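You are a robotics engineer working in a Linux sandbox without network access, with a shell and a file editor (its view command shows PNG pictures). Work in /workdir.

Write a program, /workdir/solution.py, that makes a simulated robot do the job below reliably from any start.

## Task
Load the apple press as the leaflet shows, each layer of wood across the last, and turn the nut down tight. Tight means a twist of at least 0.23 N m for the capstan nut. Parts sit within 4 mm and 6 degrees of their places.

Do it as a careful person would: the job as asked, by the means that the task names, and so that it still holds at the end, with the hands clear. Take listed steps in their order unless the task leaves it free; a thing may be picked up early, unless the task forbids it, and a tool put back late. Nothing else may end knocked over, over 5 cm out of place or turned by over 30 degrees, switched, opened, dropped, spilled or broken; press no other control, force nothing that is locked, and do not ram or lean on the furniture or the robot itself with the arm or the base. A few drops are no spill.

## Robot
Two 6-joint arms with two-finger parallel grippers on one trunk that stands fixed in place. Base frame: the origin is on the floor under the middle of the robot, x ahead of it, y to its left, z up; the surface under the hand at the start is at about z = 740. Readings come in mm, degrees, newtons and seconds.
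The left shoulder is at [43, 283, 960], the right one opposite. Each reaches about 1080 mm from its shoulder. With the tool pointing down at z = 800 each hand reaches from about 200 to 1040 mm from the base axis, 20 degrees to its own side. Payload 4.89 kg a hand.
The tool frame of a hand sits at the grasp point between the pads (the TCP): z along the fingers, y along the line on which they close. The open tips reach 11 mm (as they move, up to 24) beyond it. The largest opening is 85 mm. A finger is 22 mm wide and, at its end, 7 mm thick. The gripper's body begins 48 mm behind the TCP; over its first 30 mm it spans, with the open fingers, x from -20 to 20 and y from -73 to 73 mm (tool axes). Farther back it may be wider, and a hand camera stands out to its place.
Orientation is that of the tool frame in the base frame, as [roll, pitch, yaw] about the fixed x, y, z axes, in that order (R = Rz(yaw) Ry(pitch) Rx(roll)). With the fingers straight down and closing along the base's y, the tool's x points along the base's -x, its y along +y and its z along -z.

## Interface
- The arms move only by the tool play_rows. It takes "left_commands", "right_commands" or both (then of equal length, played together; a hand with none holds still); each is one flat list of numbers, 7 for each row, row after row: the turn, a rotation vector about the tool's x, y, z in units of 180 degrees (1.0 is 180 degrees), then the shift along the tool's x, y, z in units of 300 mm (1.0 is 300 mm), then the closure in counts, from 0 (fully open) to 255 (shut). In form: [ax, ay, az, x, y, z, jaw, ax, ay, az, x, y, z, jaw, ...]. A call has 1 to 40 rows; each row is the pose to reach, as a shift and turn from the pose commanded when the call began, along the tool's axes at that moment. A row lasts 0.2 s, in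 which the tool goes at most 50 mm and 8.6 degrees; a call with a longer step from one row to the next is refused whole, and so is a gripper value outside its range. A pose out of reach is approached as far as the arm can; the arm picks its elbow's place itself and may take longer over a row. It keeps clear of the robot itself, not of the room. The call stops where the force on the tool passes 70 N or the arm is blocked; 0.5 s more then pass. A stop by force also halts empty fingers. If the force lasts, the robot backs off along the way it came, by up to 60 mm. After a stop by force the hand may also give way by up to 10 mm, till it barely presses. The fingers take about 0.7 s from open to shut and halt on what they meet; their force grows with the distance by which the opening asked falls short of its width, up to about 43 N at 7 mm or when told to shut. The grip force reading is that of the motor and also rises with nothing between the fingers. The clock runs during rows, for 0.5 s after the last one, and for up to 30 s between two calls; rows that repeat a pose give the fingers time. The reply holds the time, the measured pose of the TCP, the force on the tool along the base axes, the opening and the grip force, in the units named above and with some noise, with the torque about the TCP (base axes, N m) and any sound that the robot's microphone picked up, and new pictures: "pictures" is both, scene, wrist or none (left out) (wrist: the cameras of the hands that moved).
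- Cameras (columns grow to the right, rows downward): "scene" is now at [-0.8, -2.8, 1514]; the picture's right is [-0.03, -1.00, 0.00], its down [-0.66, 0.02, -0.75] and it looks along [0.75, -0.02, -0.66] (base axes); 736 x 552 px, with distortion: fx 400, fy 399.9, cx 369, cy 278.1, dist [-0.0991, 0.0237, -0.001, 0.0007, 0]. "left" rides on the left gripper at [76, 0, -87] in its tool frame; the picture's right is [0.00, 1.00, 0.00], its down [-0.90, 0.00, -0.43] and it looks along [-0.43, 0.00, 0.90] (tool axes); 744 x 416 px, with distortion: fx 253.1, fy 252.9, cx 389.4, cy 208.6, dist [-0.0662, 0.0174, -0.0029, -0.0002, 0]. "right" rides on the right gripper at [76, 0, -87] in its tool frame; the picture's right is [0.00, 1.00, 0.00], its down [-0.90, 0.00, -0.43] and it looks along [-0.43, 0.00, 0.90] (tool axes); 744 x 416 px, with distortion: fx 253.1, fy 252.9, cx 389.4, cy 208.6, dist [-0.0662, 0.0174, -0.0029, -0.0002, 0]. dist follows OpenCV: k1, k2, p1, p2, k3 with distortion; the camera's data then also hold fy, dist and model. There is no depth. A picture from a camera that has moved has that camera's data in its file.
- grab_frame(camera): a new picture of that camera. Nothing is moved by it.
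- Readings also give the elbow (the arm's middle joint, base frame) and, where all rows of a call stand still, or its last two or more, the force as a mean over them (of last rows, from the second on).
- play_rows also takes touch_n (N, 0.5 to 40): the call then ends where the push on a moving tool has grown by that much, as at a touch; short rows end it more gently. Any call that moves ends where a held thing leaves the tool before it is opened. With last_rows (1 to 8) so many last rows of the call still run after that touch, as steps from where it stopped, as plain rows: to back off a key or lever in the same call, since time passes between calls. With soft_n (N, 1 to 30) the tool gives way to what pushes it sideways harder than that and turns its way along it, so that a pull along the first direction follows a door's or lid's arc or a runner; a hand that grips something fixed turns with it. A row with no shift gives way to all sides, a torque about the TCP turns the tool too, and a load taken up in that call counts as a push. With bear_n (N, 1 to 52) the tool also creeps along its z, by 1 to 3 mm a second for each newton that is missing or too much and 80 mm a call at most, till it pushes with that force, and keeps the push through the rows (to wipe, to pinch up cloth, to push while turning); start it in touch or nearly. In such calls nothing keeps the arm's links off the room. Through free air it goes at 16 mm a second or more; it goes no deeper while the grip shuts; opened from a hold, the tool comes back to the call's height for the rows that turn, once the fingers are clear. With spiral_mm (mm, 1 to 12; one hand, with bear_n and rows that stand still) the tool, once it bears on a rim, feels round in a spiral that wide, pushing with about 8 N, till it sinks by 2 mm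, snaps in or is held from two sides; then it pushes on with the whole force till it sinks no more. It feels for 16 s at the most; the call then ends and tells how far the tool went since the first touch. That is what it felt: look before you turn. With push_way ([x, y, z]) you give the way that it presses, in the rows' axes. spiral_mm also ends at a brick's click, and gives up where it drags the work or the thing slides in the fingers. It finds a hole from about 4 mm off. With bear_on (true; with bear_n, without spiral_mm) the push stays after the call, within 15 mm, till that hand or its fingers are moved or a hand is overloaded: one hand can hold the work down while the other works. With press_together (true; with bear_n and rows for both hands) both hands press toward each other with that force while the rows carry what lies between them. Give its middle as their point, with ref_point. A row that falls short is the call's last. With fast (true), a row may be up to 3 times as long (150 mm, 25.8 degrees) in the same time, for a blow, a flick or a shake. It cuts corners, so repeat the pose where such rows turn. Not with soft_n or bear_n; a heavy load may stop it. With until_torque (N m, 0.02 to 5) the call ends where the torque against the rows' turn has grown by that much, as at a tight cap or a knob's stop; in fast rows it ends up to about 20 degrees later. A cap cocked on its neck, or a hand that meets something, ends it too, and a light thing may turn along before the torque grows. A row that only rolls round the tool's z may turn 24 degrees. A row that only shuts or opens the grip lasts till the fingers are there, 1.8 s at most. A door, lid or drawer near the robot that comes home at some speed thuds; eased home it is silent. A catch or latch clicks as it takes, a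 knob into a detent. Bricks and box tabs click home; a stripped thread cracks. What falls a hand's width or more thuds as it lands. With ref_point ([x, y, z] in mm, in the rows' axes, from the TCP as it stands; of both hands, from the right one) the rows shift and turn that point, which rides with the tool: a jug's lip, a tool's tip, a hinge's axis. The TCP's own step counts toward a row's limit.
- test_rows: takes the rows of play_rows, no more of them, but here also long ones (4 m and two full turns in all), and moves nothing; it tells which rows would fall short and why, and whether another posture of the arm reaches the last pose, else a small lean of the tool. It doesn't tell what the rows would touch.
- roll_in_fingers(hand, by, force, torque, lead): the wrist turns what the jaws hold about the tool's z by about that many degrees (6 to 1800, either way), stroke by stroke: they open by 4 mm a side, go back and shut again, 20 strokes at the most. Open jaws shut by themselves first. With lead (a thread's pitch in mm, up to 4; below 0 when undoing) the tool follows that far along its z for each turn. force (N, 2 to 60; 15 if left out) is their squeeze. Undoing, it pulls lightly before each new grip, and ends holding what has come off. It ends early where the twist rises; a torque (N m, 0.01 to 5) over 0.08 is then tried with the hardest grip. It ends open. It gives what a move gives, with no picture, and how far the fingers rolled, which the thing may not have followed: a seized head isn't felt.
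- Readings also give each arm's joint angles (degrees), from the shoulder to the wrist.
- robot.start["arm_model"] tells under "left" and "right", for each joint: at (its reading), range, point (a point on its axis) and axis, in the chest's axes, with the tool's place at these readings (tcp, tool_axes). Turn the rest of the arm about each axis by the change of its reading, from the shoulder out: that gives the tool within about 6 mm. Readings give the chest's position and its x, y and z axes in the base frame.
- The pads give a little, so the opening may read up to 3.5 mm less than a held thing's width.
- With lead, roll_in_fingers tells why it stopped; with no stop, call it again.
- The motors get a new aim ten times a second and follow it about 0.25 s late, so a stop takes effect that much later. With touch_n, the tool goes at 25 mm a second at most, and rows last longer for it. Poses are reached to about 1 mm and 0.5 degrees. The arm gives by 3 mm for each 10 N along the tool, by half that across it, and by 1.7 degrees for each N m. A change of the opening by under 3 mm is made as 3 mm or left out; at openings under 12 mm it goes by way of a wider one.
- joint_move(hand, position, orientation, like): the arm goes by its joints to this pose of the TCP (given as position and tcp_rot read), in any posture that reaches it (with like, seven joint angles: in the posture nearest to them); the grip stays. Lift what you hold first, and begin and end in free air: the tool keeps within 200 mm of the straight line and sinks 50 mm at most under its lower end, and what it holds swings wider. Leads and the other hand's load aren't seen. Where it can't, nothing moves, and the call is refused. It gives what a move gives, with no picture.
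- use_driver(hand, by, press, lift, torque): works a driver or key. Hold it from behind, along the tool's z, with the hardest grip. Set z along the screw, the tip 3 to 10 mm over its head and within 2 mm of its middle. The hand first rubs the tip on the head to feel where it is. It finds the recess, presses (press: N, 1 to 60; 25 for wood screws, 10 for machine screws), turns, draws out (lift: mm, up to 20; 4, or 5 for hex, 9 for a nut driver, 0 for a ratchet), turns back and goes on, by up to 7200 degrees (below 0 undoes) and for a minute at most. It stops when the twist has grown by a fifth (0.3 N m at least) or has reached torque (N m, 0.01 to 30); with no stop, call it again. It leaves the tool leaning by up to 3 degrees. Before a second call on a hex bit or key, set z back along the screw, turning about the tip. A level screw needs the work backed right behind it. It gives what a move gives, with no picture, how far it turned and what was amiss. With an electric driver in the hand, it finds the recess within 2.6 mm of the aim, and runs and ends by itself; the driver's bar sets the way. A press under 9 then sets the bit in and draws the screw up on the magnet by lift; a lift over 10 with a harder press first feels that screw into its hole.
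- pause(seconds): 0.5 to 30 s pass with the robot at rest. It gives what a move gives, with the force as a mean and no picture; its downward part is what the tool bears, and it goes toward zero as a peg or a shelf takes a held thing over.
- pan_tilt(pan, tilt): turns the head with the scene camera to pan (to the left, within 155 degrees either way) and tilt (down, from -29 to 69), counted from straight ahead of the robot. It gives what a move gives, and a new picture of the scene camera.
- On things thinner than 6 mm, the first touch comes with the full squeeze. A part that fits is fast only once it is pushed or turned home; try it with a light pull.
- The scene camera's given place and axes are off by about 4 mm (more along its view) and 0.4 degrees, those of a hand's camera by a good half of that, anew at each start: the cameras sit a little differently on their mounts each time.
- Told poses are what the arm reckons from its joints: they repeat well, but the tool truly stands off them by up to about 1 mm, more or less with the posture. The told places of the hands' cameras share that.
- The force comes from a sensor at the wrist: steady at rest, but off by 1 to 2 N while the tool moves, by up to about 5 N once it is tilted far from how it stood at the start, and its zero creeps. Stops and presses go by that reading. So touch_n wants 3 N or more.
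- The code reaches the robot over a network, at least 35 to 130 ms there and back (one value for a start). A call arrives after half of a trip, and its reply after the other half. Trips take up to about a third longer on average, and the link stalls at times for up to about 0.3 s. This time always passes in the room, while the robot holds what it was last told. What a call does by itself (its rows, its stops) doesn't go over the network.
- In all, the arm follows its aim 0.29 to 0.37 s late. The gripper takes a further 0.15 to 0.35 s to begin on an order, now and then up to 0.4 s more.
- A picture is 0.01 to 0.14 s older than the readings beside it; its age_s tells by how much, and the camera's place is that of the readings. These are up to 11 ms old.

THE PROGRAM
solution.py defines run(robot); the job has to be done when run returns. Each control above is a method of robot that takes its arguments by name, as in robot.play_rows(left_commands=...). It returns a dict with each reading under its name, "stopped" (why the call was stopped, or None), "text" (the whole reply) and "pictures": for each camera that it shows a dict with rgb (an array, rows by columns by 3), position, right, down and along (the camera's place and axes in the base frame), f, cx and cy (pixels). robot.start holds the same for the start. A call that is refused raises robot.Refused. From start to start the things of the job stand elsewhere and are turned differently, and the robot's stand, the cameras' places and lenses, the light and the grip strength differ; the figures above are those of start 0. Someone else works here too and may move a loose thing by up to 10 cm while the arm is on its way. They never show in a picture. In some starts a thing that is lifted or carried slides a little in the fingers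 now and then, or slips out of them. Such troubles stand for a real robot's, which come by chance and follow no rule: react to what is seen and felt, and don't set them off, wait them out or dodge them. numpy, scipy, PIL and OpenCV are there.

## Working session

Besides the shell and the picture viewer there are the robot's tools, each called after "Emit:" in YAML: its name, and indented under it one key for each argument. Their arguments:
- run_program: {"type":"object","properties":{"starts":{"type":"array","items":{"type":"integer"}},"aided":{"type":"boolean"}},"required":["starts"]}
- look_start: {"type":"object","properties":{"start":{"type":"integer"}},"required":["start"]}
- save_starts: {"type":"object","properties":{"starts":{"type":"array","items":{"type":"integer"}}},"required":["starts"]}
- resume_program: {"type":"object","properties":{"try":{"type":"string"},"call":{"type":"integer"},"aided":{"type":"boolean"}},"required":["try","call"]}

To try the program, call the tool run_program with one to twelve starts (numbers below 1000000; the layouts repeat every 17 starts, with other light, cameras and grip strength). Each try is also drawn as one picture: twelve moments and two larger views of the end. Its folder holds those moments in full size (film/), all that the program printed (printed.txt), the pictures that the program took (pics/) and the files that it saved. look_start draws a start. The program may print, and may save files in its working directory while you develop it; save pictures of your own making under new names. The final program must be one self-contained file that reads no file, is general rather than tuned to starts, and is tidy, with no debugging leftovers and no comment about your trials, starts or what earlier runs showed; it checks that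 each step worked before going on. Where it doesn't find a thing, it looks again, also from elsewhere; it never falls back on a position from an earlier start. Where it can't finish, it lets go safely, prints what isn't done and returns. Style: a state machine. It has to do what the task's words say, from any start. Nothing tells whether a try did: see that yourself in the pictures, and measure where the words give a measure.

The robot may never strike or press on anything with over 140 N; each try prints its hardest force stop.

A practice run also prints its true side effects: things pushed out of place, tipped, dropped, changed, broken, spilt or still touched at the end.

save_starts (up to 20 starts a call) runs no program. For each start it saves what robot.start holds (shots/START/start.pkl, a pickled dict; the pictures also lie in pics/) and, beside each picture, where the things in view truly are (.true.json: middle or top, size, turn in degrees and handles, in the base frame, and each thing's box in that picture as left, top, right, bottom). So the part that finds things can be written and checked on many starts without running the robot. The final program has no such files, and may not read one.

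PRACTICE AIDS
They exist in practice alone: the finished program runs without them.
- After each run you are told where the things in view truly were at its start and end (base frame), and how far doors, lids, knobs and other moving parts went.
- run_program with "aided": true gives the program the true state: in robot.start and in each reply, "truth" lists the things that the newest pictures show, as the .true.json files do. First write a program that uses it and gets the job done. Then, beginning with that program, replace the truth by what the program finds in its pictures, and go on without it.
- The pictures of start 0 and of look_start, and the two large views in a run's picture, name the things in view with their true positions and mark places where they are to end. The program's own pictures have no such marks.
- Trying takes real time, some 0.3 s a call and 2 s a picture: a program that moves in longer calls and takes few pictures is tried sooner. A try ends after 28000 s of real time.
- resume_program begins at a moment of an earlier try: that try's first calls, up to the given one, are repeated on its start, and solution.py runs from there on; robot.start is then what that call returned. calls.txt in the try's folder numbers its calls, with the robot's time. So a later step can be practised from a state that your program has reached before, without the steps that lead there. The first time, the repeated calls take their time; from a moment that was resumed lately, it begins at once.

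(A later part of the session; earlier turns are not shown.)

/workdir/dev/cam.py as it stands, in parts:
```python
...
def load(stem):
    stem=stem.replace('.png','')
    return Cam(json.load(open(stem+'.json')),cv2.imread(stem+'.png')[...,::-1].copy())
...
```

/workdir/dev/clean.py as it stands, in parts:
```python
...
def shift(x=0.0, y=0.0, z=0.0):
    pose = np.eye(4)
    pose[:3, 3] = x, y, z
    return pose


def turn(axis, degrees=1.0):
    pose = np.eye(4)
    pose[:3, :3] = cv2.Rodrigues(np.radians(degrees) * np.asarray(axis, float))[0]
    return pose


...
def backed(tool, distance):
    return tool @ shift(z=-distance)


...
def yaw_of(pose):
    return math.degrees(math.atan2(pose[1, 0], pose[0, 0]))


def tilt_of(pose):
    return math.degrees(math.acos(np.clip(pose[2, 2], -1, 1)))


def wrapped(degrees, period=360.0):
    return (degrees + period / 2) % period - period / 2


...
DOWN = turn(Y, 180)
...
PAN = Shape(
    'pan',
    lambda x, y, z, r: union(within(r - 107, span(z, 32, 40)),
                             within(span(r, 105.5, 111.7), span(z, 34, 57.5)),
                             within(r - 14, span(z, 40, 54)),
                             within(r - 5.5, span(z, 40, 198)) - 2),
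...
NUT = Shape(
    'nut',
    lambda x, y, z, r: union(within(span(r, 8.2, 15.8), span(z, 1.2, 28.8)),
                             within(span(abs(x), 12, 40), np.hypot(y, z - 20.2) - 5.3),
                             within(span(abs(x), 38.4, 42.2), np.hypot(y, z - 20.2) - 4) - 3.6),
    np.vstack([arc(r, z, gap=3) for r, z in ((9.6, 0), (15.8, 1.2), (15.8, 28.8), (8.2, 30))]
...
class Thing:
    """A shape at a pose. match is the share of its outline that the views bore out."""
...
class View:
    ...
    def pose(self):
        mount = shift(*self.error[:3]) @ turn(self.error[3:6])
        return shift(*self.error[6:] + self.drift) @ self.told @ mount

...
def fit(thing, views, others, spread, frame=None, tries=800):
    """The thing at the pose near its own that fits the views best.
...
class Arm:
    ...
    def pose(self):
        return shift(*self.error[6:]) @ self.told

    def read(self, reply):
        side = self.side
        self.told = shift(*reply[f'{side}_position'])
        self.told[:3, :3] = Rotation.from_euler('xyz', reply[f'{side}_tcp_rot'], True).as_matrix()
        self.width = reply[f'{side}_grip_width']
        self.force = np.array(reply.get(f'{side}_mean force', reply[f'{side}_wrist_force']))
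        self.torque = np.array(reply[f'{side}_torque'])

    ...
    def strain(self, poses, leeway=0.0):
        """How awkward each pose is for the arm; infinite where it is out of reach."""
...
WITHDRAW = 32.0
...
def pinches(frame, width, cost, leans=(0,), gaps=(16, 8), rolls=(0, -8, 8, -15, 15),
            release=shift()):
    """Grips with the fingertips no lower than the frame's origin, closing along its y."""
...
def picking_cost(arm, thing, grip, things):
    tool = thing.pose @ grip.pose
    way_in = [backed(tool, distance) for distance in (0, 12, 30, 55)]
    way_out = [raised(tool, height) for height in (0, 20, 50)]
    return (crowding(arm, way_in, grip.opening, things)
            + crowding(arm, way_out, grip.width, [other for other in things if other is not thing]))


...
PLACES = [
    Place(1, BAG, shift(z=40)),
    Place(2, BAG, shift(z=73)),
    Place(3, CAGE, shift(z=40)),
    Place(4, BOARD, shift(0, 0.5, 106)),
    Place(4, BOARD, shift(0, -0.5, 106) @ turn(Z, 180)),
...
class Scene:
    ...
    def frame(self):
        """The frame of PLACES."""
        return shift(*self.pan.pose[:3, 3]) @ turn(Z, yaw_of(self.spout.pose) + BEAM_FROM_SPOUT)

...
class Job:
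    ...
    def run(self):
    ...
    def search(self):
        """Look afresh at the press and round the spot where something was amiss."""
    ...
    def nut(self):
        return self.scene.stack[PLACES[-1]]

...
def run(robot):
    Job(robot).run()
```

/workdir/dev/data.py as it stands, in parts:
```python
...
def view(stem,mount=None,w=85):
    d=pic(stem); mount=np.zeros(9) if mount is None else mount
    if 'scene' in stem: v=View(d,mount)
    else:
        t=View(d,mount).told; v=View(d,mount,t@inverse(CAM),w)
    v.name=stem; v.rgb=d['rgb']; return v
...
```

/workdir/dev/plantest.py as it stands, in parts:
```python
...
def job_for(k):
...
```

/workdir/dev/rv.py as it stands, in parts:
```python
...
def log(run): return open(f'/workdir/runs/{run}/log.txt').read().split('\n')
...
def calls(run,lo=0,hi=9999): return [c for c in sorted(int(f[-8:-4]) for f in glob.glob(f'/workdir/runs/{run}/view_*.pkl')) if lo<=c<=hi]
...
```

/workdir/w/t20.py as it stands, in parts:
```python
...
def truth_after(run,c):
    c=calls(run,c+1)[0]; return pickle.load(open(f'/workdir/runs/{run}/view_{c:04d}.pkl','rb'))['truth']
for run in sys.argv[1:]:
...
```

Emit:
run_program:
  starts: [103,104,105,106,107,108]

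```text
start 103: the program ran to its end; ended at 821 s after 384 calls; force stops 0; side effects: none; picture: runs/028_start103/film.png
truly, at the start (base frame, mm): apple press pan middle [813.0, -37.0, 840.0], turned 86.0 degrees; slatted cage middle [860.0, 366.0, 792.0], turned -86.0 degrees; pomace bag middle [709.0, 185.0, 766.0], turned -88.0 degrees; pomace bag middle [807.0, -391.0, 766.0], turned -172.0 degrees; half-moon board middle [641.0, 348.0, 763.0], turned 174.0 degrees; press block middle [860.0, -210.0, 761.0], turned -90.0 degrees; half-moon board middle [935.0, 212.0, 762.0], turned 158.0 degrees; press block middle [836.0, -274.0, 761.0], turned 83.0 degrees; cross beam middle [755.0, -250.0, 760.0], turned -90.0 degrees; iron washer middle [693.0, -351.0, 753.0], turned 127.0 degrees; capstan nut middle [680.0, -250.0, 765.0], turned -90.0 degrees; block board middle [780.0, -320.0, 749.0], turned -90.0 degrees; cage board middle [783.0, 259.0, 745.0], turned -88.0 degrees
truly, at the end (base frame, mm): apple press pan middle [814.0, -37.0, 840.0], turned 86.0 degrees; slatted cage middle [813.0, -37.0, 822.0], turned -176.0 degrees; pomace bag middle [814.0, -37.0, 829.0], turned 146.0 degrees; pomace bag middle [816.0, -38.0, 796.0], turned -154.0 degrees; half-moon board middle [846.0, -39.0, 859.0], turned -95.0 degrees; press block middle [812.0, -66.0, 883.0], turned -95.0 degrees; half-moon board middle [782.0, -34.0, 859.0], turned 86.0 degrees; press block middle [817.0, -8.0, 883.0], turned 86.0 degrees; cross beam middle [813.0, -38.0, 904.0], turned -95.0 degrees; iron washer middle [814.0, -38.0, 917.0], turned 112.0 degrees; capstan nut middle [813.0, -37.0, 936.0], turned -157.0 degrees
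The bag is in its place.
The bag is in its place.
The cage is in its place.
The half-moon board is in its place.
The half-moon board is in its place.
The block is in its place.
The block is in its place.
The beam is in its place.
The washer is in its place.
The nut is in its place.
The nut is tight, at 0.32 N m.
The press is loaded and tight.

start 104: the program ran to its end; ended at 973 s after 430 calls; force stops 0; side effects: none; picture: runs/028_start104/film.png
truly, at the start (base frame, mm): apple press pan middle [773.0, -162.0, 840.0], turned -93.0 degrees; slatted cage middle [776.0, 223.0, 792.0], turned 9.0 degrees; pomace bag middle [653.0, 38.0, 766.0], turned -90.0 degrees; pomace bag middle [807.0, -570.0, 766.0], turned 23.0 degrees; half-moon board middle [617.0, 183.0, 763.0], turned -86.0 degrees; press block middle [810.0, -360.0, 761.0], turned -90.0 degrees; half-moon board middle [806.0, 19.0, 763.0], turned 180.0 degrees; press block middle [810.0, -420.0, 761.0], turned -90.0 degrees; cross beam middle [649.0, -365.0, 760.0], turned -72.0 degrees; iron washer middle [642.0, -464.0, 753.0], turned -159.0 degrees; capstan nut middle [545.0, -553.0, 755.0], turned -126.0 degrees; cage board middle [730.0, 110.0, 745.0], turned -90.0 degrees; block board middle [730.0, -470.0, 749.0], turned -90.0 degrees
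truly, at the end (base frame, mm): apple press pan middle [773.0, -162.0, 840.0], turned -93.0 degrees; slatted cage middle [774.0, -161.0, 822.0], turned -158.0 degrees; pomace bag middle [773.0, -162.0, 829.0], turned -94.0 degrees; pomace bag middle [772.0, -161.0, 796.0], turned -32.0 degrees; half-moon board middle [805.0, -164.0, 859.0], turned -93.0 degrees; press block middle [771.0, -192.0, 883.0], turned -92.0 degrees; half-moon board middle [741.0, -160.0, 859.0], turned 87.0 degrees; press block middle [774.0, -132.0, 883.0], turned -92.0 degrees; cross beam middle [774.0, -162.0, 904.0], turned 88.0 degrees; iron washer middle [774.0, -162.0, 917.0], turned 167.0 degrees; capstan nut middle [773.0, -162.0, 936.0], turned 177.0 degrees
The bag is in its place.
The bag is in its place.
The cage is in its place.
The half-moon board is in its place.
The half-moon board is in its place.
The block is in its place.
The block is in its place.
The beam is in its place.
The washer is in its place.
The nut is in its place.
The nut is tight, at 0.35 N m.
The press is loaded and tight.

start 105: the program ran to its end; ended at 852 s after 382 calls; force stops 0; side effects: none; picture: runs/028_start105/film.png
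truly, at the start (base frame, mm): apple press pan middle [781.0, -94.0, 840.0], turned 179.0 degrees; slatted cage middle [904.0, 334.0, 789.0], turned -101.0 degrees; pomace bag middle [701.0, 132.0, 766.0], turned -89.0 degrees; pomace bag middle [855.0, -440.0, 766.0], turned -90.0 degrees; half-moon board middle [633.0, 295.0, 763.0], turned -40.0 degrees; press block middle [860.0, -260.0, 761.0], turned -90.0 degrees; half-moon board middle [939.0, 133.0, 761.0], turned -174.0 degrees; press block middle [860.0, -320.0, 761.0], turned -90.0 degrees; cross beam middle [698.0, -366.0, 760.0], turned -166.0 degrees; iron washer middle [720.0, -454.0, 759.0], turned 39.0 degrees; capstan nut middle [677.0, -249.0, 765.0], turned -7.0 degrees; cage board middle [776.0, 206.0, 745.0], turned -89.0 degrees; block board middle [780.0, -370.0, 749.0], turned -90.0 degrees
truly, at the end (base frame, mm): apple press pan middle [781.0, -94.0, 840.0], turned 179.0 degrees; slatted cage middle [781.0, -95.0, 822.0], turned -164.0 degrees; pomace bag middle [781.0, -93.0, 829.0], turned 180.0 degrees; pomace bag middle [779.0, -96.0, 796.0], turned -120.0 degrees; half-moon board middle [782.0, -61.0, 859.0], turned -1.0 degrees; press block middle [811.0, -95.0, 883.0], turned 0.0 degrees; half-moon board middle [780.0, -126.0, 859.0], turned 180.0 degrees; press block middle [752.0, -95.0, 883.0], turned -1.0 degrees; cross beam middle [780.0, -95.0, 904.0], turned 180.0 degrees; iron washer middle [780.0, -94.0, 917.0], turned 77.0 degrees; capstan nut middle [781.0, -94.0, 936.0], turned -111.0 degrees
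The bag is in its place.
The bag is in its place.
The cage is in its place.
The half-moon board is in its place.
The half-moon board is in its place.
The block is in its place.
The block is in its place.
The beam is in its place.
The washer is in its place.
The nut is in its place.
The nut is tight, at 0.33 N m.
The press is loaded and tight.

start 106: the program ran to its end; ended at 961 s after 444 calls; force stops 0; side effects: none; picture: runs/028_start106/film.png
truly, at the start (base frame, mm): apple press pan middle [602.0, -36.0, 840.0], turned -82.0 degrees; slatted cage middle [738.0, 367.0, 791.0], turned -79.0 degrees; pomace bag middle [553.0, 188.0, 766.0], turned -90.0 degrees; pomace bag middle [705.0, -390.0, 766.0], turned -90.0 degrees; half-moon board middle [538.0, 332.0, 763.0], turned -90.0 degrees; press block middle [794.0, -194.0, 751.0], turned -1.0 degrees; half-moon board middle [743.0, 162.0, 763.0], turned -12.0 degrees; press block middle [710.0, -270.0, 761.0], turned -90.0 degrees; cross beam middle [605.0, -250.0, 760.0], turned -90.0 degrees; iron washer middle [522.0, -448.0, 753.0], turned -47.0 degrees; capstan nut middle [516.0, -309.0, 765.0], turned 47.0 degrees; cage board middle [630.0, 260.0, 745.0], turned -90.0 degrees; block board middle [630.0, -320.0, 749.0], turned -90.0 degrees
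truly, at the end (base frame, mm): apple press pan middle [602.0, -35.0, 840.0], turned -82.0 degrees; slatted cage middle [601.0, -35.0, 822.0], turned 163.0 degrees; pomace bag middle [604.0, -34.0, 796.0], turned 158.0 degrees; pomace bag middle [603.0, -36.0, 829.0], turned -20.0 degrees; half-moon board middle [634.0, -31.0, 859.0], turned -82.0 degrees; press block middle [606.0, -65.0, 883.0], turned 98.0 degrees; half-moon board middle [571.0, -40.0, 859.0], turned 98.0 degrees; press block middle [598.0, -6.0, 883.0], turned -82.0 degrees; cross beam middle [601.0, -35.0, 904.0], turned 98.0 degrees; iron washer middle [602.0, -36.0, 917.0], turned 170.0 degrees; capstan nut middle [602.0, -35.0, 936.0], turned -134.0 degrees
The bag is in its place.
The bag is in its place.
The cage is in its place.
The half-moon board is in its place.
The half-moon board is in its place.
The block is in its place.
The block is in its place.
grasp: the beam is not between the fingers
The beam is in its place.
The washer is in its place.
grasp: stopped in row 7 (right hand): the held thing left the tool; the commanded pose is now the measured one
The nut is in its place.
The nut is tight, at 0.41 N m.
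The press is loaded and tight.

start 107: the program ran to its end; ended at 920 s after 425 calls; force stops 0; side effects: none; picture: runs/028_start107/film.png
truly, at the start (base frame, mm): apple press pan middle [756.0, -66.0, 840.0], turned 94.0 degrees; slatted cage middle [826.0, 322.0, 792.0], turned 54.0 degrees; pomace bag middle [703.0, 138.0, 766.0], turned -90.0 degrees; pomace bag middle [844.0, -480.0, 766.0], turned -28.0 degrees; half-moon board middle [656.0, 299.0, 763.0], turned -84.0 degrees; press block middle [861.0, -259.0, 761.0], turned -90.0 degrees; half-moon board middle [856.0, 119.0, 763.0], turned 180.0 degrees; press block middle [880.0, -316.0, 761.0], turned -102.0 degrees; cross beam middle [756.0, -299.0, 760.0], turned -90.0 degrees; iron washer middle [702.0, -468.0, 758.0], turned 154.0 degrees; capstan nut middle [665.0, -333.0, 765.0], turned 115.0 degrees; block board middle [781.0, -369.0, 749.0], turned -90.0 degrees
truly, at the end (base frame, mm): apple press pan middle [756.0, -65.0, 840.0], turned 94.0 degrees; slatted cage middle [757.0, -65.0, 822.0], turned 143.0 degrees; pomace bag middle [756.0, -65.0, 829.0], turned -146.0 degrees; pomace bag middle [756.0, -68.0, 796.0], turned -25.0 degrees; half-moon board middle [790.0, -63.0, 859.0], turned -86.0 degrees; press block middle [758.0, -96.0, 883.0], turned -86.0 degrees; half-moon board middle [724.0, -68.0, 859.0], turned 94.0 degrees; press block middle [755.0, -36.0, 883.0], turned -86.0 degrees; cross beam middle [757.0, -65.0, 904.0], turned -86.0 degrees; iron washer middle [757.0, -66.0, 917.0], turned -11.0 degrees; capstan nut middle [756.0, -65.0, 936.0], turned -139.0 degrees
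The bag is in its place.
The bag is in its place.
The cage is in its place.
The half-moon board is in its place.
grasp: stopped in row 7 (left hand): the held thing left the tool; the commanded pose is now the measured one
The half-moon board is in its place.
grasp: stopped in row 5 (right hand): the held thing left the tool; the commanded pose is now the measured one
The block is in its place.
The block is in its place.
The beam is in its place.
approach: the washer is not where it was
The washer is in its place.
The nut is in its place.
The nut is tight, at 0.36 N m.
The press is loaded and tight.

start 108: the program ran to its end; ended at 2015 s after 955 calls; force stops 0; side effects: none; picture: runs/028_start108/film.png
truly, at the start (base frame, mm): apple press pan middle [855.0, -30.0, 840.0], turned -94.0 degrees; slatted cage middle [868.0, 362.0, 792.0], turned 5.0 degrees; pomace bag middle [757.0, 177.0, 766.0], turned 85.0 degrees; pomace bag middle [898.0, -382.0, 766.0], turned -88.0 degrees; half-moon board middle [706.0, 370.0, 763.0], turned 57.0 degrees; press block middle [896.0, -202.0, 761.0], turned -88.0 degrees; half-moon board middle [967.0, 166.0, 763.0], turned 28.0 degrees; press block middle [899.0, -262.0, 761.0], turned -88.0 degrees; cross beam middle [769.0, -245.0, 760.0], turned -91.0 degrees; iron washer middle [797.0, -392.0, 753.0], turned 7.0 degrees; capstan nut middle [660.0, -362.0, 755.0], turned 38.0 degrees; cage board middle [830.0, 260.0, 745.0], turned -90.0 degrees
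truly, at the end (base frame, mm): apple press pan middle [855.0, -30.0, 840.0], turned -95.0 degrees; slatted cage middle [854.0, -30.0, 822.0], turned -111.0 degrees; pomace bag middle [855.0, -28.0, 796.0], turned -34.0 degrees; half-moon board middle [822.0, -27.0, 859.0], turned 86.0 degrees; press block middle [856.0, 0.0, 883.0], turned -95.0 degrees; half-moon board middle [887.0, -33.0, 859.0], turned -95.0 degrees; press block middle [853.0, -59.0, 883.0], turned -95.0 degrees; cross beam middle [855.0, -30.0, 904.0], turned 85.0 degrees; iron washer middle [854.0, -29.0, 917.0], turned 13.0 degrees; capstan nut middle [855.0, -30.0, 936.0], turned -39.0 degrees
The bag is in its place.
The bag is in its place.
The cage is in its place.
The half-moon board is in its place.
The half-moon board is in its place.
The block is in its place.
The block is in its place.
The beam is in its place.
The washer is in its place.
The nut is in its place.
The nut is tight, at 0.32 N m.
The press is loaded and tight.
```

```bash
cd /workdir && md5sum solution.py && ls runs/028_start108 && cat dev/final.py && sed -n '1,3p' runs/028_start108/calls.txt | cut -c1-200; for r in runs/028*; do echo $r strokes $(grep -c until_torque $r/calls.txt) $(wc -l < $r/calls.txt); done; grep -c "== SCREW" runs/026_start57/log.txt runs/027_start6[46]/log.txt; grep -n "until_torque" runs/028_start108/calls.txt | cut -c1-160 | head -60
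```

```text
bfb43fa4a2d4cb8efcc9994771d76b75  solution.py
calls.txt
film
film.png
pics
printed.txt
solution.py
"""final misfits by the truth in the last saved view"""
import sys; sys.path.insert(0,'/workdir/dev')
from rv import *
for run in sys.argv[1:]:
    run=os.path.basename(run); T=pickle.load(open(f'/workdir/runs/{run}/view_{calls(run)[-1]:04d}.pkl','rb'))['truth']
    pan=[t for t in T if 'pan' in t['name']][0]; F=inverse(shift(*pan['centre'])@turn(Z,pan['yaw'])); out=[]
    for t in sorted(T,key=lambda t:t['centre'][2]):
        x,y,_=carry(F,np.array([t['centre']],float))[0]; n=t['name']; dy=wrapped(t.get('yaw',0)-pan['yaw'],180)
        if math.hypot(x,y)>100 or t is pan: continue
        if 'half' in n: y=abs(y)-32
        elif 'block' in n: x=abs(x)-30
        elif 'beam' not in n: dy=0
        out.append(f"{n.split()[-1][:3]} {math.hypot(x,y):.1f}"+(f"/{abs(dy):.0f}" if dy else '')+(f" t{t['tilt']}" if t['tilt'] else ''))
    print(run,' '.join(out))
1 2.6 s play_rows
2 5.1 s play_rows
3 6.2 s play_rows
runs/028_start103 strokes 0 384
runs/028_start104 strokes 0 430
runs/028_start105 strokes 0 382
runs/028_start106 strokes 0 444
runs/028_start107 strokes 0 425
runs/028_start108 strokes 0 955
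runs/026_start57/log.txt:25
runs/027_start64/log.txt:12
runs/027_start66/log.txt:10
```

View /workdir/runs/028_start108/film.png

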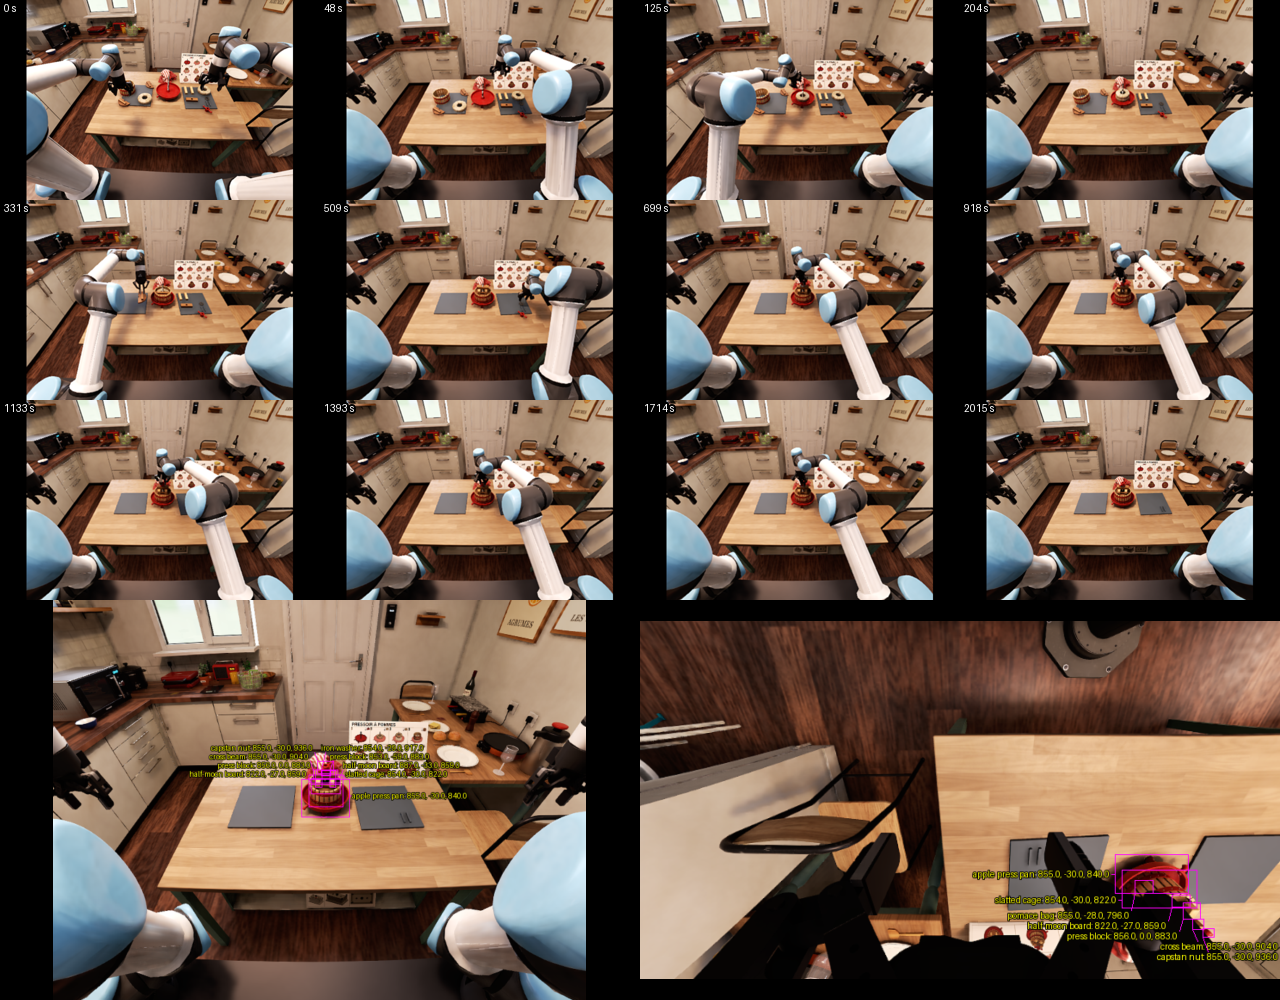

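```bash
cd /workdir && python3 - <<'E'
import glob
for r in sorted(glob.glob('runs/028*')):
    L=[l.split() for l in open(r+'/calls.txt')]
    g=[int(l[0]) for l in L if l[3]=='grab_frame']
    d=[b-a for a,b in zip(g,g[1:])]
    k=[i for i,c in enumerate(g) if c>275][0]
    print(r[-3:],g[k],d[k:])
E
grep -n "until_torque\|== TIGHTEN" runs/026_start57/log.txt | cut -c1-200
```

```text
103 283 [11, 10, 11, 10, 11, 10, 10, 8, 15]
104 278 [10, 10, 10, 10, 10, 10, 10, 10, 10, 10, 10, 8, 29]
105 281 [10, 10, 10, 11, 10, 10, 10, 10, 15]
106 276 [3, 10, 2, 11, 2, 2, 2, 2, 8, 3, 7, 2, 10, 11, 10, 11, 10, 11, 10, 10, 9, 17]
107 281 [3, 10, 3, 7, 3, 7, 2, 10, 10, 10, 10, 10, 11, 10, 10, 8, 15]
108 280 [8, 8, 8, 8, 8, 8, 8, 8, 8, 8, 8, 8, 8, 8, 8, 8, 8, 8, 8, 8, 8, 8, 8, 29, 8, 25, 8, 25, 8, 23, 8, 23, 8, 23, 8, 21, 8, 21, 8, 21, 8, 21, 8, 19, 8, 19, 8, 19, 8, 19, 8, 19, 8, 17, 8, 14]
546:  #266 t547 play 16 {'until_torque': 0.13} r [853.2, -27.7, 962.9] [-179.7, 12.0, 131.4] w30.4 F[-0.5, -5.1, 4.0] T[0.18, 0.24, -0.02]
561:  #274 t566 play 21 {'until_torque': 0.13} r [851.2, -25.2, 962.6] [-179.9, 22.4, 128.0] w30.8 F[-9.6, -17.3, 4.4] T[-0.05, 0.49, -0.12]
576:  #282 t580 play 6 {'until_torque': 0.13} r [851.8, -26.6, 961.6] [179.9, 12.3, 130.2] w31.9 F[-0.4, -5.3, 2.5] T[0.03, 0.07, 0.0]
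591:  #290 t599 play 21 {'until_torque': 0.13} r [850.7, -24.1, 962.1] [-179.9, 21.6, 126.8] w31.9 F[-6.9, -11.3, 4.9] T[-0.1, 0.54, -0.13]
606:  #298 t611 play 3 {'until_torque': 0.13} r [849.1, -22.5, 961.1] [-179.8, 22.0, 128.6] w31.6 F[4.8, -1.3, 1.3] T[0.06, 0.23, -0.01]
621:  #306 t630 play 21 {'until_torque': 0.13} r [851.7, -24.8, 959.9] [-179.4, 22.2, 126.6] w31.9 F[-12.6, -13.7, 1.7] T[-0.04, 0.47, -0.15]
636:  #314 t643 play 3 {'until_torque': 0.13} r [849.7, -22.5, 960.2] [180.0, 22.3, 126.5] w31.9 F[2.7, -2.5, 1.3] T[-0.16, 0.35, -0.15]
651:  #322 t663 play 20 {'until_torque': 0.13} r [852.2, -26.9, 959.4] [-179.6, 12.0, 134.4] w31.9 F[-9.1, -12.1, 3.6] T[-0.06, 0.12, -0.03]
666:  #330 t675 play 4 {'until_torque': 0.13} r [851.9, -26.4, 958.8] [180.0, 11.9, 129.8] w31.9 F[0.7, -3.5, 1.1] T[0.08, 0.18, 0.0]
681:  #338 t694 play 21 {'until_torque': 0.13} r [851.5, -24.6, 958.6] [-179.9, 22.1, 126.3] w31.9 F[-10.6, -12.8, 2.4] T[-0.03, 0.5, -0.17]
853:  #386 t793 play 20 {'until_torque': 0.13} r [853.9, -28.6, 957.5] [-179.9, 12.3, 132.6] w30.4 F[-5.4, -11.0, 4.3] T[-0.04, 0.25, -0.01]
868:  #394 t807 play 7 {'until_torque': 0.13} r [852.2, -26.5, 957.4] [-179.8, 12.2, 129.6] w31.9 F[3.1, -4.4, 3.5] T[0.03, 0.07, 0.01]
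883:  #402 t826 play 21 {'until_torque': 0.13} r [850.9, -24.4, 956.1] [-179.7, 22.6, 126.9] w31.9 F[-8.7, -9.9, 2.1] T[0.06, 0.51, -0.15]
898:  #410 t839 play 3 {'until_torque': 0.13} r [851.7, -26.0, 955.8] [-179.6, 11.9, 130.0] w31.9 F[2.0, -2.7, 1.0] T[0.08, 0.15, 0.01]
913:  #418 t857 play 21 {'until_torque': 0.13} r [850.8, -24.0, 956.4] [-179.9, 21.8, 127.2] w31.9 F[-6.9, -10.2, 4.9] T[-0.11, 0.58, -0.14]
928:  #426 t869 play 3 {'until_torque': 0.13} r [851.7, -25.3, 955.8] [-179.6, 11.7, 128.9] w31.9 F[1.6, -0.4, 0.8] T[0.1, 0.17, 0.01]
943:  #434 t888 play 20 {'until_torque': 0.13} r [853.1, -27.1, 953.8] [-179.6, 12.1, 131.0] w31.9 F[-10.0, -11.8, 1.3] T[-0.24, 0.28, -0.05]
958:  #442 t900 play 4 {'until_torque': 0.13} r [851.4, -25.7, 954.5] [-180.0, 11.6, 130.3] w31.9 F[0.6, -3.0, 0.6] T[0.18, 0.09, -0.01]
973:  #450 t918 play 21 {'until_torque': 0.13} r [850.8, -24.3, 954.6] [-179.9, 22.0, 127.0] w31.6 F[-9.1, -11.3, 1.7] T[-0.13, 0.43, -0.18]
988:  #458 t937 play 20 {'until_torque': 0.13} r [853.2, -27.6, 952.9] [179.9, 12.4, 130.1] w30.4 F[-1.4, -6.8, 2.3] T[0.05, 0.28, 0.01]
1003:  #466 t950 play 5 {'until_torque': 0.13} r [852.4, -26.5, 951.8] [-180.0, 11.9, 127.2] w30.4 F[6.5, 1.5, 1.0] T[0.04, 0.15, 0.05]
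1018:  #474 t967 play 20 {'until_torque': 0.13} r [853.1, -30.8, 952.5] [179.8, 12.4, -157.8] w30.4 F[0.3, -0.1, 0.8] T[-0.12, 0.09, -0.12] !! stopped in row 11 (right hand): the torque grew by the am
1021:== TIGHTEN at call 476
```

```bash
cd /workdir && export OMP_NUM_THREADS=1 OPENBLAS_NUM_THREADS=1 && cat > w/t34.py <<'E'
import sys; sys.path.insert(0,'/workdir/dev')
from rv import *
fs=sorted(glob.glob('runs/028_start108/pics/*.png'))[-42:]
pan=Thing(PAN,shift(855,-30,740)); ims=[]
for f in fs:
    v=view(f,None,47); v.call=os.path.basename(f)[:5]
    s=max((fit(Thing(NUT,shift(855,-30,922)@turn(Z,y)),[v],[],(3,3,3,1,1,5)) for y in range(0,180,12)),key=lambda s:s.match)
    t=v.tool
    print(v.call,'nut yaw %.1f z %.1f m%.2f'%(yaw_of(s.pose)%180,s.pose[2,3],s.match),'tool yaw %.0f lean %.0f'%(yaw_of(t@DOWN@turn(Z,180)),180-tilt_of(t)))
E
python3 w/t34.py
```

```text
431_r nut yaw 139.6 z 922.5 m0.70 tool yaw 157 lean 12
440_r nut yaw 114.8 z 923.1 m0.76 tool yaw -80 lean 12
448_r nut yaw 144.5 z 922.1 m0.72 tool yaw 159 lean 12
457_r nut yaw 114.8 z 921.8 m0.75 tool yaw -80 lean 12
465_r nut yaw 144.5 z 920.9 m0.72 tool yaw 159 lean 12
473_r nut yaw 115.7 z 921.3 m0.75 tool yaw -80 lean 12
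482_r nut yaw 144.8 z 920.0 m0.73 tool yaw 159 lean 12
490_r nut yaw 115.3 z 920.2 m0.74 tool yaw -80 lean 12
498_r nut yaw 144.4 z 919.0 m0.73 tool yaw 159 lean 12
507_r nut yaw 115.6 z 919.4 m0.75 tool yaw -80 lean 12
515_r nut yaw 171.2 z 918.6 m0.70 tool yaw 163 lean 12
545_r nut yaw 161.6 z 918.6 m0.77 tool yaw -78 lean 12
553_r nut yaw 161.0 z 918.5 m0.72 tool yaw 160 lean 12
579_r nut yaw 159.0 z 918.4 m0.76 tool yaw -78 lean 12
587_r nut yaw 157.9 z 918.7 m0.70 tool yaw 157 lean 12
613_r nut yaw 156.0 z 918.5 m0.74 tool yaw -81 lean 12
621_r nut yaw 155.5 z 918.8 m0.69 tool yaw 156 lean 12
645_r nut yaw 154.0 z 918.8 m0.74 tool yaw -78 lean 12
653_r nut yaw 154.1 z 918.4 m0.73 tool yaw 165 lean 12
677_r nut yaw 153.5 z 918.5 m0.75 tool yaw -80 lean 12
685_r nut yaw 152.7 z 918.3 m0.74 tool yaw 152 lean 12
709_r nut yaw 151.3 z 918.6 m0.77 tool yaw -81 lean 12
717_r nut yaw 151.4 z 918.3 m0.70 tool yaw 164 lean 12
739_r nut yaw 150.1 z 918.7 m0.77 tool yaw -77 lean 12
747_r nut yaw 150.1 z 918.5 m0.70 tool yaw 162 lean 12
769_r nut yaw 149.2 z 918.6 m0.76 tool yaw -79 lean 12
777_r nut yaw 149.0 z 919.2 m0.75 tool yaw -74 lean 22
798_r nut yaw 147.9 z 918.8 m0.78 tool yaw -80 lean 12
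807_r nut yaw 147.9 z 918.6 m0.75 tool yaw -75 lean 22
828_r nut yaw 146.7 z 918.7 m0.76 tool yaw -81 lean 12
836_r nut yaw 146.6 z 918.3 m0.77 tool yaw -77 lean 12
856_r nut yaw 145.8 z 918.5 m0.77 tool yaw -77 lean 12
864_r nut yaw 145.8 z 918.6 m0.79 tool yaw -78 lean 12
884_r nut yaw 144.7 z 918.6 m0.76 tool yaw -78 lean 13
892_r nut yaw 144.8 z 918.9 m0.77 tool yaw -79 lean 12
911_r nut yaw 143.8 z 918.6 m0.78 tool yaw -79 lean 12
919_r nut yaw 144.0 z 918.4 m0.78 tool yaw -81 lean 12
939_r nut yaw 143.3 z 918.5 m0.78 tool yaw -80 lean 12
947_r nut yaw 143.1 z 918.5 m0.78 tool yaw -80 lean 12
967_r nut yaw 142.4 z 918.5 m0.76 tool yaw -80 lean 12
975_r nut yaw 142.5 z 918.8 m0.77 tool yaw -80 lean 12
992_r nut yaw 141.8 z 918.4 m0.75 tool yaw -76 lean 12
```

```bash
cd /workdir && export OMP_NUM_THREADS=1 OPENBLAS_NUM_THREADS=1 && cat > w/t35.py <<'E'
import sys; sys.path.insert(0,'/workdir/dev')
from rv import *
for f in sorted(glob.glob(sys.argv[1] if sys.argv[1:] else 'runs/02[3-7]*/log.txt')):
    L=open(f).read().split('\n'); run=f.split('/')[1]
    idx=[i for i,l in enumerate(L) if l.startswith('== TIGHTEN')]
    for i in idx:
        rows=[]; pan=None; yaws=[]
        for l in L[i+1:]:
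            if l.startswith('=='): break
            m=re.search(r'pan n1 .*?\] (\[.*?\]) yaw',l)
            if m: pan=np.array(eval(m.group(1)))
            m=re.search(r'play (\d+) (.*?) [lr] (\[.*?\]) (\[.*?\]) w([\d.]+) F(\[.*?\]) T(\[.*?\])',l)
            if m and pan is not None:
                p,rot,F,T=(np.array(eval(m.group(k))) for k in (3,4,6,7))
                rows.append((int(m.group(1)),'touch' in m.group(2),T[2]+np.cross((p-pan)/1000,F)[2],np.hypot(*F[:2]),rot[2],float(m.group(5))))
        k=[j for j,r in enumerate(rows) if r[1]][0]; idle=rows[k][2]
        st=[r for r in rows[k+1:] if r[0]==6]
        print(run[4:],'idle %.2f/%.2f after %.2f:'%(idle,rows[k+1][2],rows[-2][2]),' '.join('%.0f'%(100*(r[2]-idle)) for r in st),'| F%.0f'%st[-1][3],'w',st[0][5],st[-1][5])
E
python3 w/t35.py
```

```text
start50 idle -0.01/0.05 after -0.02: 17 17 18 21 30 23 28 22 25 24 24 14 14 8 7 -1 2 -6 -9 4 28 39 | F2 w 30.3 30.9
start51 idle 0.00/-0.04 after 0.01: 14 15 21 22 14 23 27 24 36 | F3 w 30.4 30.4
start52 idle 0.01/0.03 after -0.00: 13 -2 12 16 7 17 21 25 23 28 30 38 | F1 w 30.4 30.4
start53 idle 0.01/0.01 after -0.00: 17 18 20 26 27 30 32 | F1 w 30.4 31.3
start54 idle 0.04/0.03 after -0.01: 12 11 14 12 16 17 17 21 23 27 23 21 25 17 18 21 15 13 13 10 10 3 -2 -7 15 39 | F3 w 30.4 30.4
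start55 idle 0.02/0.02 after 0.03: 14 17 18 13 20 19 22 22 25 42 | F4 w 30.4 30.7
start56 idle 0.02/0.00 after 0.02: 14 13 14 18 16 21 25 26 36 | F7 w 30.3 30.3
start57 idle -0.00/0.04 after -0.00: 12 12 14 15 23 23 30 30 35 | F1 w 30.4 30.4
start58 idle 0.03/0.04 after 0.02: 11 12 15 17 16 22 26 19 35 | F2 w 30.5 30.5
start59 idle -0.02/-0.03 after -0.01: 13 14 17 21 21 25 29 25 29 23 24 22 18 18 16 10 8 7 2 -2 -3 -2 32 45 | F3 w 30.4 30.8
start60 idle -0.01/-0.03 after 0.01: 17 17 17 25 30 30 37 | F4 w 30.4 30.4
start61 idle -0.01/-0.00 after -0.02: 14 12 18 16 16 24 30 29 36 | F1 w 30.4 30.4
start62 idle -0.01/-0.07 after -0.02: -9 1 11 14 16 19 15 22 23 29 26 35 | F3 w 30.4 30.4
start63 idle -0.03/-0.03 after -0.05: 14 13 15 15 22 24 28 22 24 23 17 18 15 15 13 9 5 1 -1 -7 -8 24 36 | F3 w 30.3 30.9
start64 idle 0.04/0.01 after 0.02: 10 6 20 17 19 22 27 30 29 30 26 25 27 21 20 18 18 13 7 5 -0 -5 -6 12 34 | F6 w 30.3 30.3
start65 idle -0.01/-0.01 after -0.02: 10 13 14 17 15 16 26 17 19 15 19 20 17 11 15 2 9 7 8 3 -3 -6 19 34 | F4 w 30.3 30.9
start66 idle 0.00/-0.03 after 0.00: 14 11 15 14 18 23 24 27 33 | F1 w 30.4 30.4
start67 idle 0.02/-0.04 after -0.01: 9 12 13 18 18 23 25 32 | F3 w 30.4 30.8
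start68 idle -0.00/0.02 after -0.01: 18 22 25 25 24 26 32 | F1 w 30.4 30.4
```

```bash
cd /workdir && export OMP_NUM_THREADS=1 OPENBLAS_NUM_THREADS=1 && cat > w/t36.py <<'E'
import sys; sys.path.insert(0,'/workdir/dev')
from rv import *
def tr(run,c): return pickle.load(open(f'/workdir/runs/{run}/view_{c:04d}.pkl','rb'))['truth']
for f in sorted(glob.glob(sys.argv[1] if sys.argv[1:] else 'runs/02[3-7]*/log.txt')):
    L=open(f).read().split('\n'); run=f.split('/')[1]
    for i,l in enumerate(L):
        if not l.startswith('== TIGHTEN'): continue
        c0=int(l.split()[-1]); cs=calls(run,c0)[:2]; ys=[]
        for c in cs:
            T=tr(run,c); g=lambda n:[t['yaw'] for t in T if n in t['name']][0]
            ys.append([g('nut'),g('washer'),g('beam'),g('pan')])
        rot=[]
        for l in L[i+1:]:
            if l.startswith('=='): break
            m=re.search(r'play (\d+) (.*?) [lr] (\[.*?\]) (\[.*?\]) w([\d.]+)',l)
            if m and (m.group(1)=='6' or 'touch' in m.group(2)): rot.append(eval(m.group(4)))
        d=wrapped(np.subtract(ys[1],ys[0]))
        print(run[4:],'steps',len(rot)-1,'tool turned %.0f'%wrapped(rot[-1][2]-rot[0][2]),'nut,washer,beam,pan',d,'spin %.0f -> %.0f'%(wrapped(rot[0][2]-ys[0][0],180),wrapped(rot[-1][2]-ys[1][0],180)),'lean %.0f'%rot[0][1],'final rel',wrapped(ys[1][0]-ys[1][3],180))
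E
python3 w/t36.py
```

```text
start50 steps 22 tool turned -54 nut,washer,beam,pan [-18.   0.   1.   0.] spin 0 -> -36 lean -0 final rel -32.0
start51 steps 9 tool turned -22 nut,washer,beam,pan [-20.   0.   1.   0.] spin 0 -> -2 lean -0 final rel -49.0
start52 steps 12 tool turned -30 nut,washer,beam,pan [-28.   1.   0.   0.] spin 0 -> -1 lean 0 final rel 87.0
start53 steps 7 tool turned -17 nut,washer,beam,pan [-12.   0.   0.   0.] spin 0 -> -5 lean -0 final rel -49.0
start54 steps 26 tool turned -64 nut,washer,beam,pan [-27.   1.   1.   0.] spin 0 -> -37 lean -0 final rel 87.0
start55 steps 10 tool turned -24 nut,washer,beam,pan [-23.   0.   1.  -1.] spin -0 -> -2 lean 0 final rel -52.0
start56 steps 9 tool turned -22 nut,washer,beam,pan [-21.   0.   1.   0.] spin -0 -> -1 lean -0 final rel -9.0
start57 steps 9 tool turned -22 nut,washer,beam,pan [-21.   0.   0.   0.] spin 0 -> -1 lean 12 final rel -49.0
start58 steps 9 tool turned -22 nut,washer,beam,pan [-21.   1.   1.   0.] spin -1 -> -2 lean -0 final rel -2.0
start59 steps 24 tool turned -59 nut,washer,beam,pan [-22.  -1.   0.   0.] spin 0 -> -37 lean 0 final rel 10.0
start60 steps 7 tool turned -17 nut,washer,beam,pan [-15.   1.   0.   0.] spin 0 -> -2 lean -0 final rel -68.0
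start61 steps 9 tool turned -22 nut,washer,beam,pan [-21.   0.   0.   0.] spin -0 -> -1 lean 0 final rel -51.0
start62 steps 12 tool turned -29 nut,washer,beam,pan [-28.   0.   0.   0.] spin 0 -> -1 lean 0 final rel 86.0
start63 steps 23 tool turned -57 nut,washer,beam,pan [-20.   0.   0.   0.] spin -0 -> -37 lean 0 final rel 10.0
start64 steps 25 tool turned -62 nut,washer,beam,pan [-24.   1.   1.   0.] spin 0 -> -37 lean 0 final rel 86.0
start65 steps 24 tool turned -60 nut,washer,beam,pan [-22.   0.   1.   0.] spin 0 -> -37 lean 0 final rel -49.0
start66 steps 9 tool turned -22 nut,washer,beam,pan [-21.   0.   0.   0.] spin 0 -> -0 lean 0 final rel 55.0
start67 steps 8 tool turned -20 nut,washer,beam,pan [-18.   0.   1.   0.] spin 0 -> -1 lean 0 final rel 30.0
start68 steps 7 tool turned -17 nut,washer,beam,pan [-16.   1.   1.   0.] spin 0 -> -1 lean 0 final rel 52.0
```

```bash
cd /workdir && export OMP_NUM_THREADS=1 OPENBLAS_NUM_THREADS=1 && cat > w/t37.py <<'E'
import sys; sys.path.insert(0,'/workdir/dev')
from plantest import *
leans = (0, -12, 12, -22, 22, -32, 32)
for k in (6,13,15):
    J=job_for(k); s=J.scene
    for pl in PLACES: s.stack[pl]=Thing(pl.shape,s.frame@pl.pose)
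    s.loose=[]; nut=J.nut
    for name,G in (('plain',[(sp,g) for sp in (0,-14,14,-28,28) for g in pinches(turn(Z,sp)@shift(z=5),31,0,leans[:5],gaps=(16,),rolls=(0,))]),
                   ('roll8',[(sp,g) for sp in (0,-14,14,-28,28) for g in pinches(turn(Z,sp)@shift(z=5),31,0,leans[:5],gaps=(16,),rolls=(0,-8,8))]),
                   ('roll15',[(sp,g) for sp in (0,-14,14,-28,28) for g in pinches(turn(Z,sp)@shift(z=5),31,0,leans[:5],gaps=(16,))])):
      for arm in J.arms:
        row=[]
        for yaw in range(0,180,10):
            nut.pose=shift(*s.pan.pose[:2,3],921)@turn(Z,yaw); best=-99
            for sp,g in G:
                A=np.arange(-5,125,5); T=nut.pose@np.array([turn(Z,-a) for a in A])@g.pose
                f=np.isfinite(arm.strain(T))&np.isfinite(arm.strain(backed(T,WITHDRAW))); c=np.cumprod(f).sum()
                if c>2 and A[c-2]-sp-37>best and picking_cost(arm,nut,g,s.things)<20: best=A[c-2]-sp-37
            row.append(int(best))
        print(k,s.pan.pose[:2,3].round(),name,arm.side,row)
E
python3 w/t37.py
```

```text
6 [854. -31.] plain left [58, 68, 78, 87, 96, 106, 106, -55, -45, -32, -22, -12, -2, 8, 18, 28, 38, 48]
6 [854. -31.] plain right [18, 28, 38, 48, 58, 68, 78, 87, 96, 106, 106, 106, 106, 106, -22, -12, -2, 8]
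6 [854. -31.] roll8 left [82, 91, 101, 106, 106, 106, 106, 106, 106, 101, 32, 41, 51, 33, 43, 53, 63, 73]
6 [854. -31.] roll8 right [101, 106, 106, 106, 87, 96, 106, 106, 106, 106, 106, 106, 106, 106, 106, 106, 106, 92]
6 [854. -31.] roll15 left [106, 106, 106, 106, 106, 106, 106, 106, 106, 106, 106, 106, 81, 91, 101, 78, 87, 96]
6 [854. -31.] roll15 right [106, 106, 106, 106, 106, 106, 106, 106, 106, 106, 106, 106, 106, 106, 106, 106, 106, 106]
13 [833. -30.] plain left [68, 78, 87, 96, 106, 106, 106, 106, -32, -22, -12, -2, 8, 18, 28, 38, 48, 58]
13 [833. -30.] plain right [106, 106, 106, 106, 106, 106, 106, 106, 106, 106, 106, 106, 106, 106, 106, 106, 106, 106]
13 [833. -30.] roll8 left [96, 106, 106, 106, 106, 106, 106, 106, 106, 106, 106, 73, 82, 92, 101, 106, 78, 87]
13 [833. -30.] roll8 right [106, 106, 106, 106, 106, 106, 106, 106, 106, 106, 106, 106, 106, 106, 106, 106, 106, 106]
13 [833. -30.] roll15 left [106, 106, 106, 106, 106, 106, 106, 106, 106, 106, 106, 106, 106, 101, 106, 106, 106, 106]
13 [833. -30.] roll15 right [106, 106, 106, 106, 106, 106, 106, 106, 106, 106, 106, 106, 106, 106, 106, 106, 106, 106]
15 [835. -20.] plain left [68, 78, 87, 96, 106, 106, 106, 106, -32, -22, -12, -2, 8, 18, 28, 38, 48, 58]
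15 [835. -20.] plain right [106, 106, 106, 106, 106, 106, 106, 106, 106, 106, 106, 106, 106, 106, 106, 106, 106, 106]
15 [835. -20.] roll8 left [96, 106, 106, 106, 106, 106, 106, 106, 106, 106, 106, 78, 87, 96, 106, 106, 78, 87]
15 [835. -20.] roll8 right [106, 106, 106, 106, 106, 106, 106, 106, 106, 106, 106, 106, 106, 106, 106, 106, 106, 106]
15 [835. -20.] roll15 left [106, 106, 106, 106, 106, 106, 106, 106, 106, 106, 106, 106, 106, 106, 106, 106, 106, 106]
15 [835. -20.] roll15 right [106, 106, 106, 106, 106, 106, 106, 106, 106, 106, 106, 106, 106, 106, 106, 106, 106, 106]
```

```bash
cd /workdir && export OMP_NUM_THREADS=1 OPENBLAS_NUM_THREADS=1 && cat > w/t38.py <<'E'
import sys; sys.path.insert(0,'/workdir/dev')
from rv import *
def tr(run,c): return pickle.load(open(f'/workdir/runs/{run}/view_{c:04d}.pkl','rb'))['truth']
for f in sorted(glob.glob(sys.argv[1] if sys.argv[1:] else 'runs/02[3-7]*/log.txt')):
    L=open(f).read().split('\n'); run=f.split('/')[1]; out=[]; cur=None; last=None
    for i,l in enumerate(L):
        m=re.match(r'   plan (.*) (left|right) cost',l)
        if m: cur=m.group(1)[:3]+m.group(2)[0].upper()
        m=re.match(r'   push (\w+) (left|right)',l)
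        if m: cur='push'
        if l.startswith('== CHECK'):
            c=calls(run,int(l.split()[-1]))[0]; T=tr(run,c)
            P=[t for t in T if 'pan' in t['name']]; B=[t for t in T if 'bag' in t['name'] and abs(t['centre'][2]-796)<5]
            if P and B:
                d=(np.subtract(B[0]['centre'],P[0]['centre'])[:2]).astype(int).tolist()
                seen=''
                if cur[:3] in('bag','pus'):
                    for x in L[i+1:i+14]:
                        if x.startswith('=='): break
                        m=re.search(r'fit\[(measure|refit)\] bag n\d m([\d.]+) moved \[.*?\] (\[.*?\]).*ERR (\[.*?\])',x)
                        if m and eval(m.group(3))[2]<795: seen='e%s'%(np.round(eval(m.group(4))[:2]).astype(int).tolist())
                if d!=last or cur[:3] in('bag','pus'): out.append(f'{cur}{d}{seen}'.replace(' ',''))
                last=d
    print(run[4:],' '.join(out))
E
python3 w/t38.py
```

```text
start45 bagR[1,-2]e[0,0] bagL[1,-2] push[1,-2]
start50 bagL[-1,2]e[0,2] push[-1,2]e[-1,2] push[-1,2]e[0,1] bagR[-1,2] push[0,3]
start45 halL[1,-2]
start51 bagL[-1,1]e[0,-1] bagR[-1,1]
start52 bagR[0,1]e[0,0] bagL[0,1] push[1,-2]
start53 bagR[-2,0]e[0,0] bagR[-2,0] push[-2,1]
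start54 bagR[-2,0]e[1,1] bagL[-2,0] push[-2,-2]
start55 bagR[-2,0]e[0,-2] push[1,0]e[0,0] bagL[1,0] push[2,-1] push[2,-1]
start56 bagR[0,-2]e[-1,1] bagL[0,-1] push[0,-2] push[0,-2]
start57 bagL[-1,0]e[0,-1] bagR[-1,0]
start58 bagR[-1,1]e[1,1] bagL[-1,1] push[-2,-2] push[-2,-2] nutR[-1,-2]
start59 bagR[-2,0]e[-1,0] bagL[-2,0] push[-2,0] push[-2,-1] push[-1,-2]
start60 bagR[-2,0]e[1,2] bagL[-2,0] push[-2,-2]
start61 bagR[-1,-1]e[1,0] bagL[-1,-1] push[3,-1]
start62 bagR[2,1]e[-1,1] bagL[2,1] push[3,0]
start63 bagR[-2,0]e[1,0] bagL[-2,0] push[0,-2]
start64 bagR[-1,-2]e[1,0] bagL[-1,-2] push[-1,-3]
start65 bagR[1,-1]e[0,0] bagL[1,-1] push[2,-1]
start66 bagR[0,0]e[0,0] bagL[0,0] push[0,-1] push[1,-2]
start67 bagR[-2,1]e[0,1] bagL[-2,1] push[2,-1]
start68 bagR[2,-1]e[0,2] bagL[3,0] push[-1,1] push[-1,2]
```

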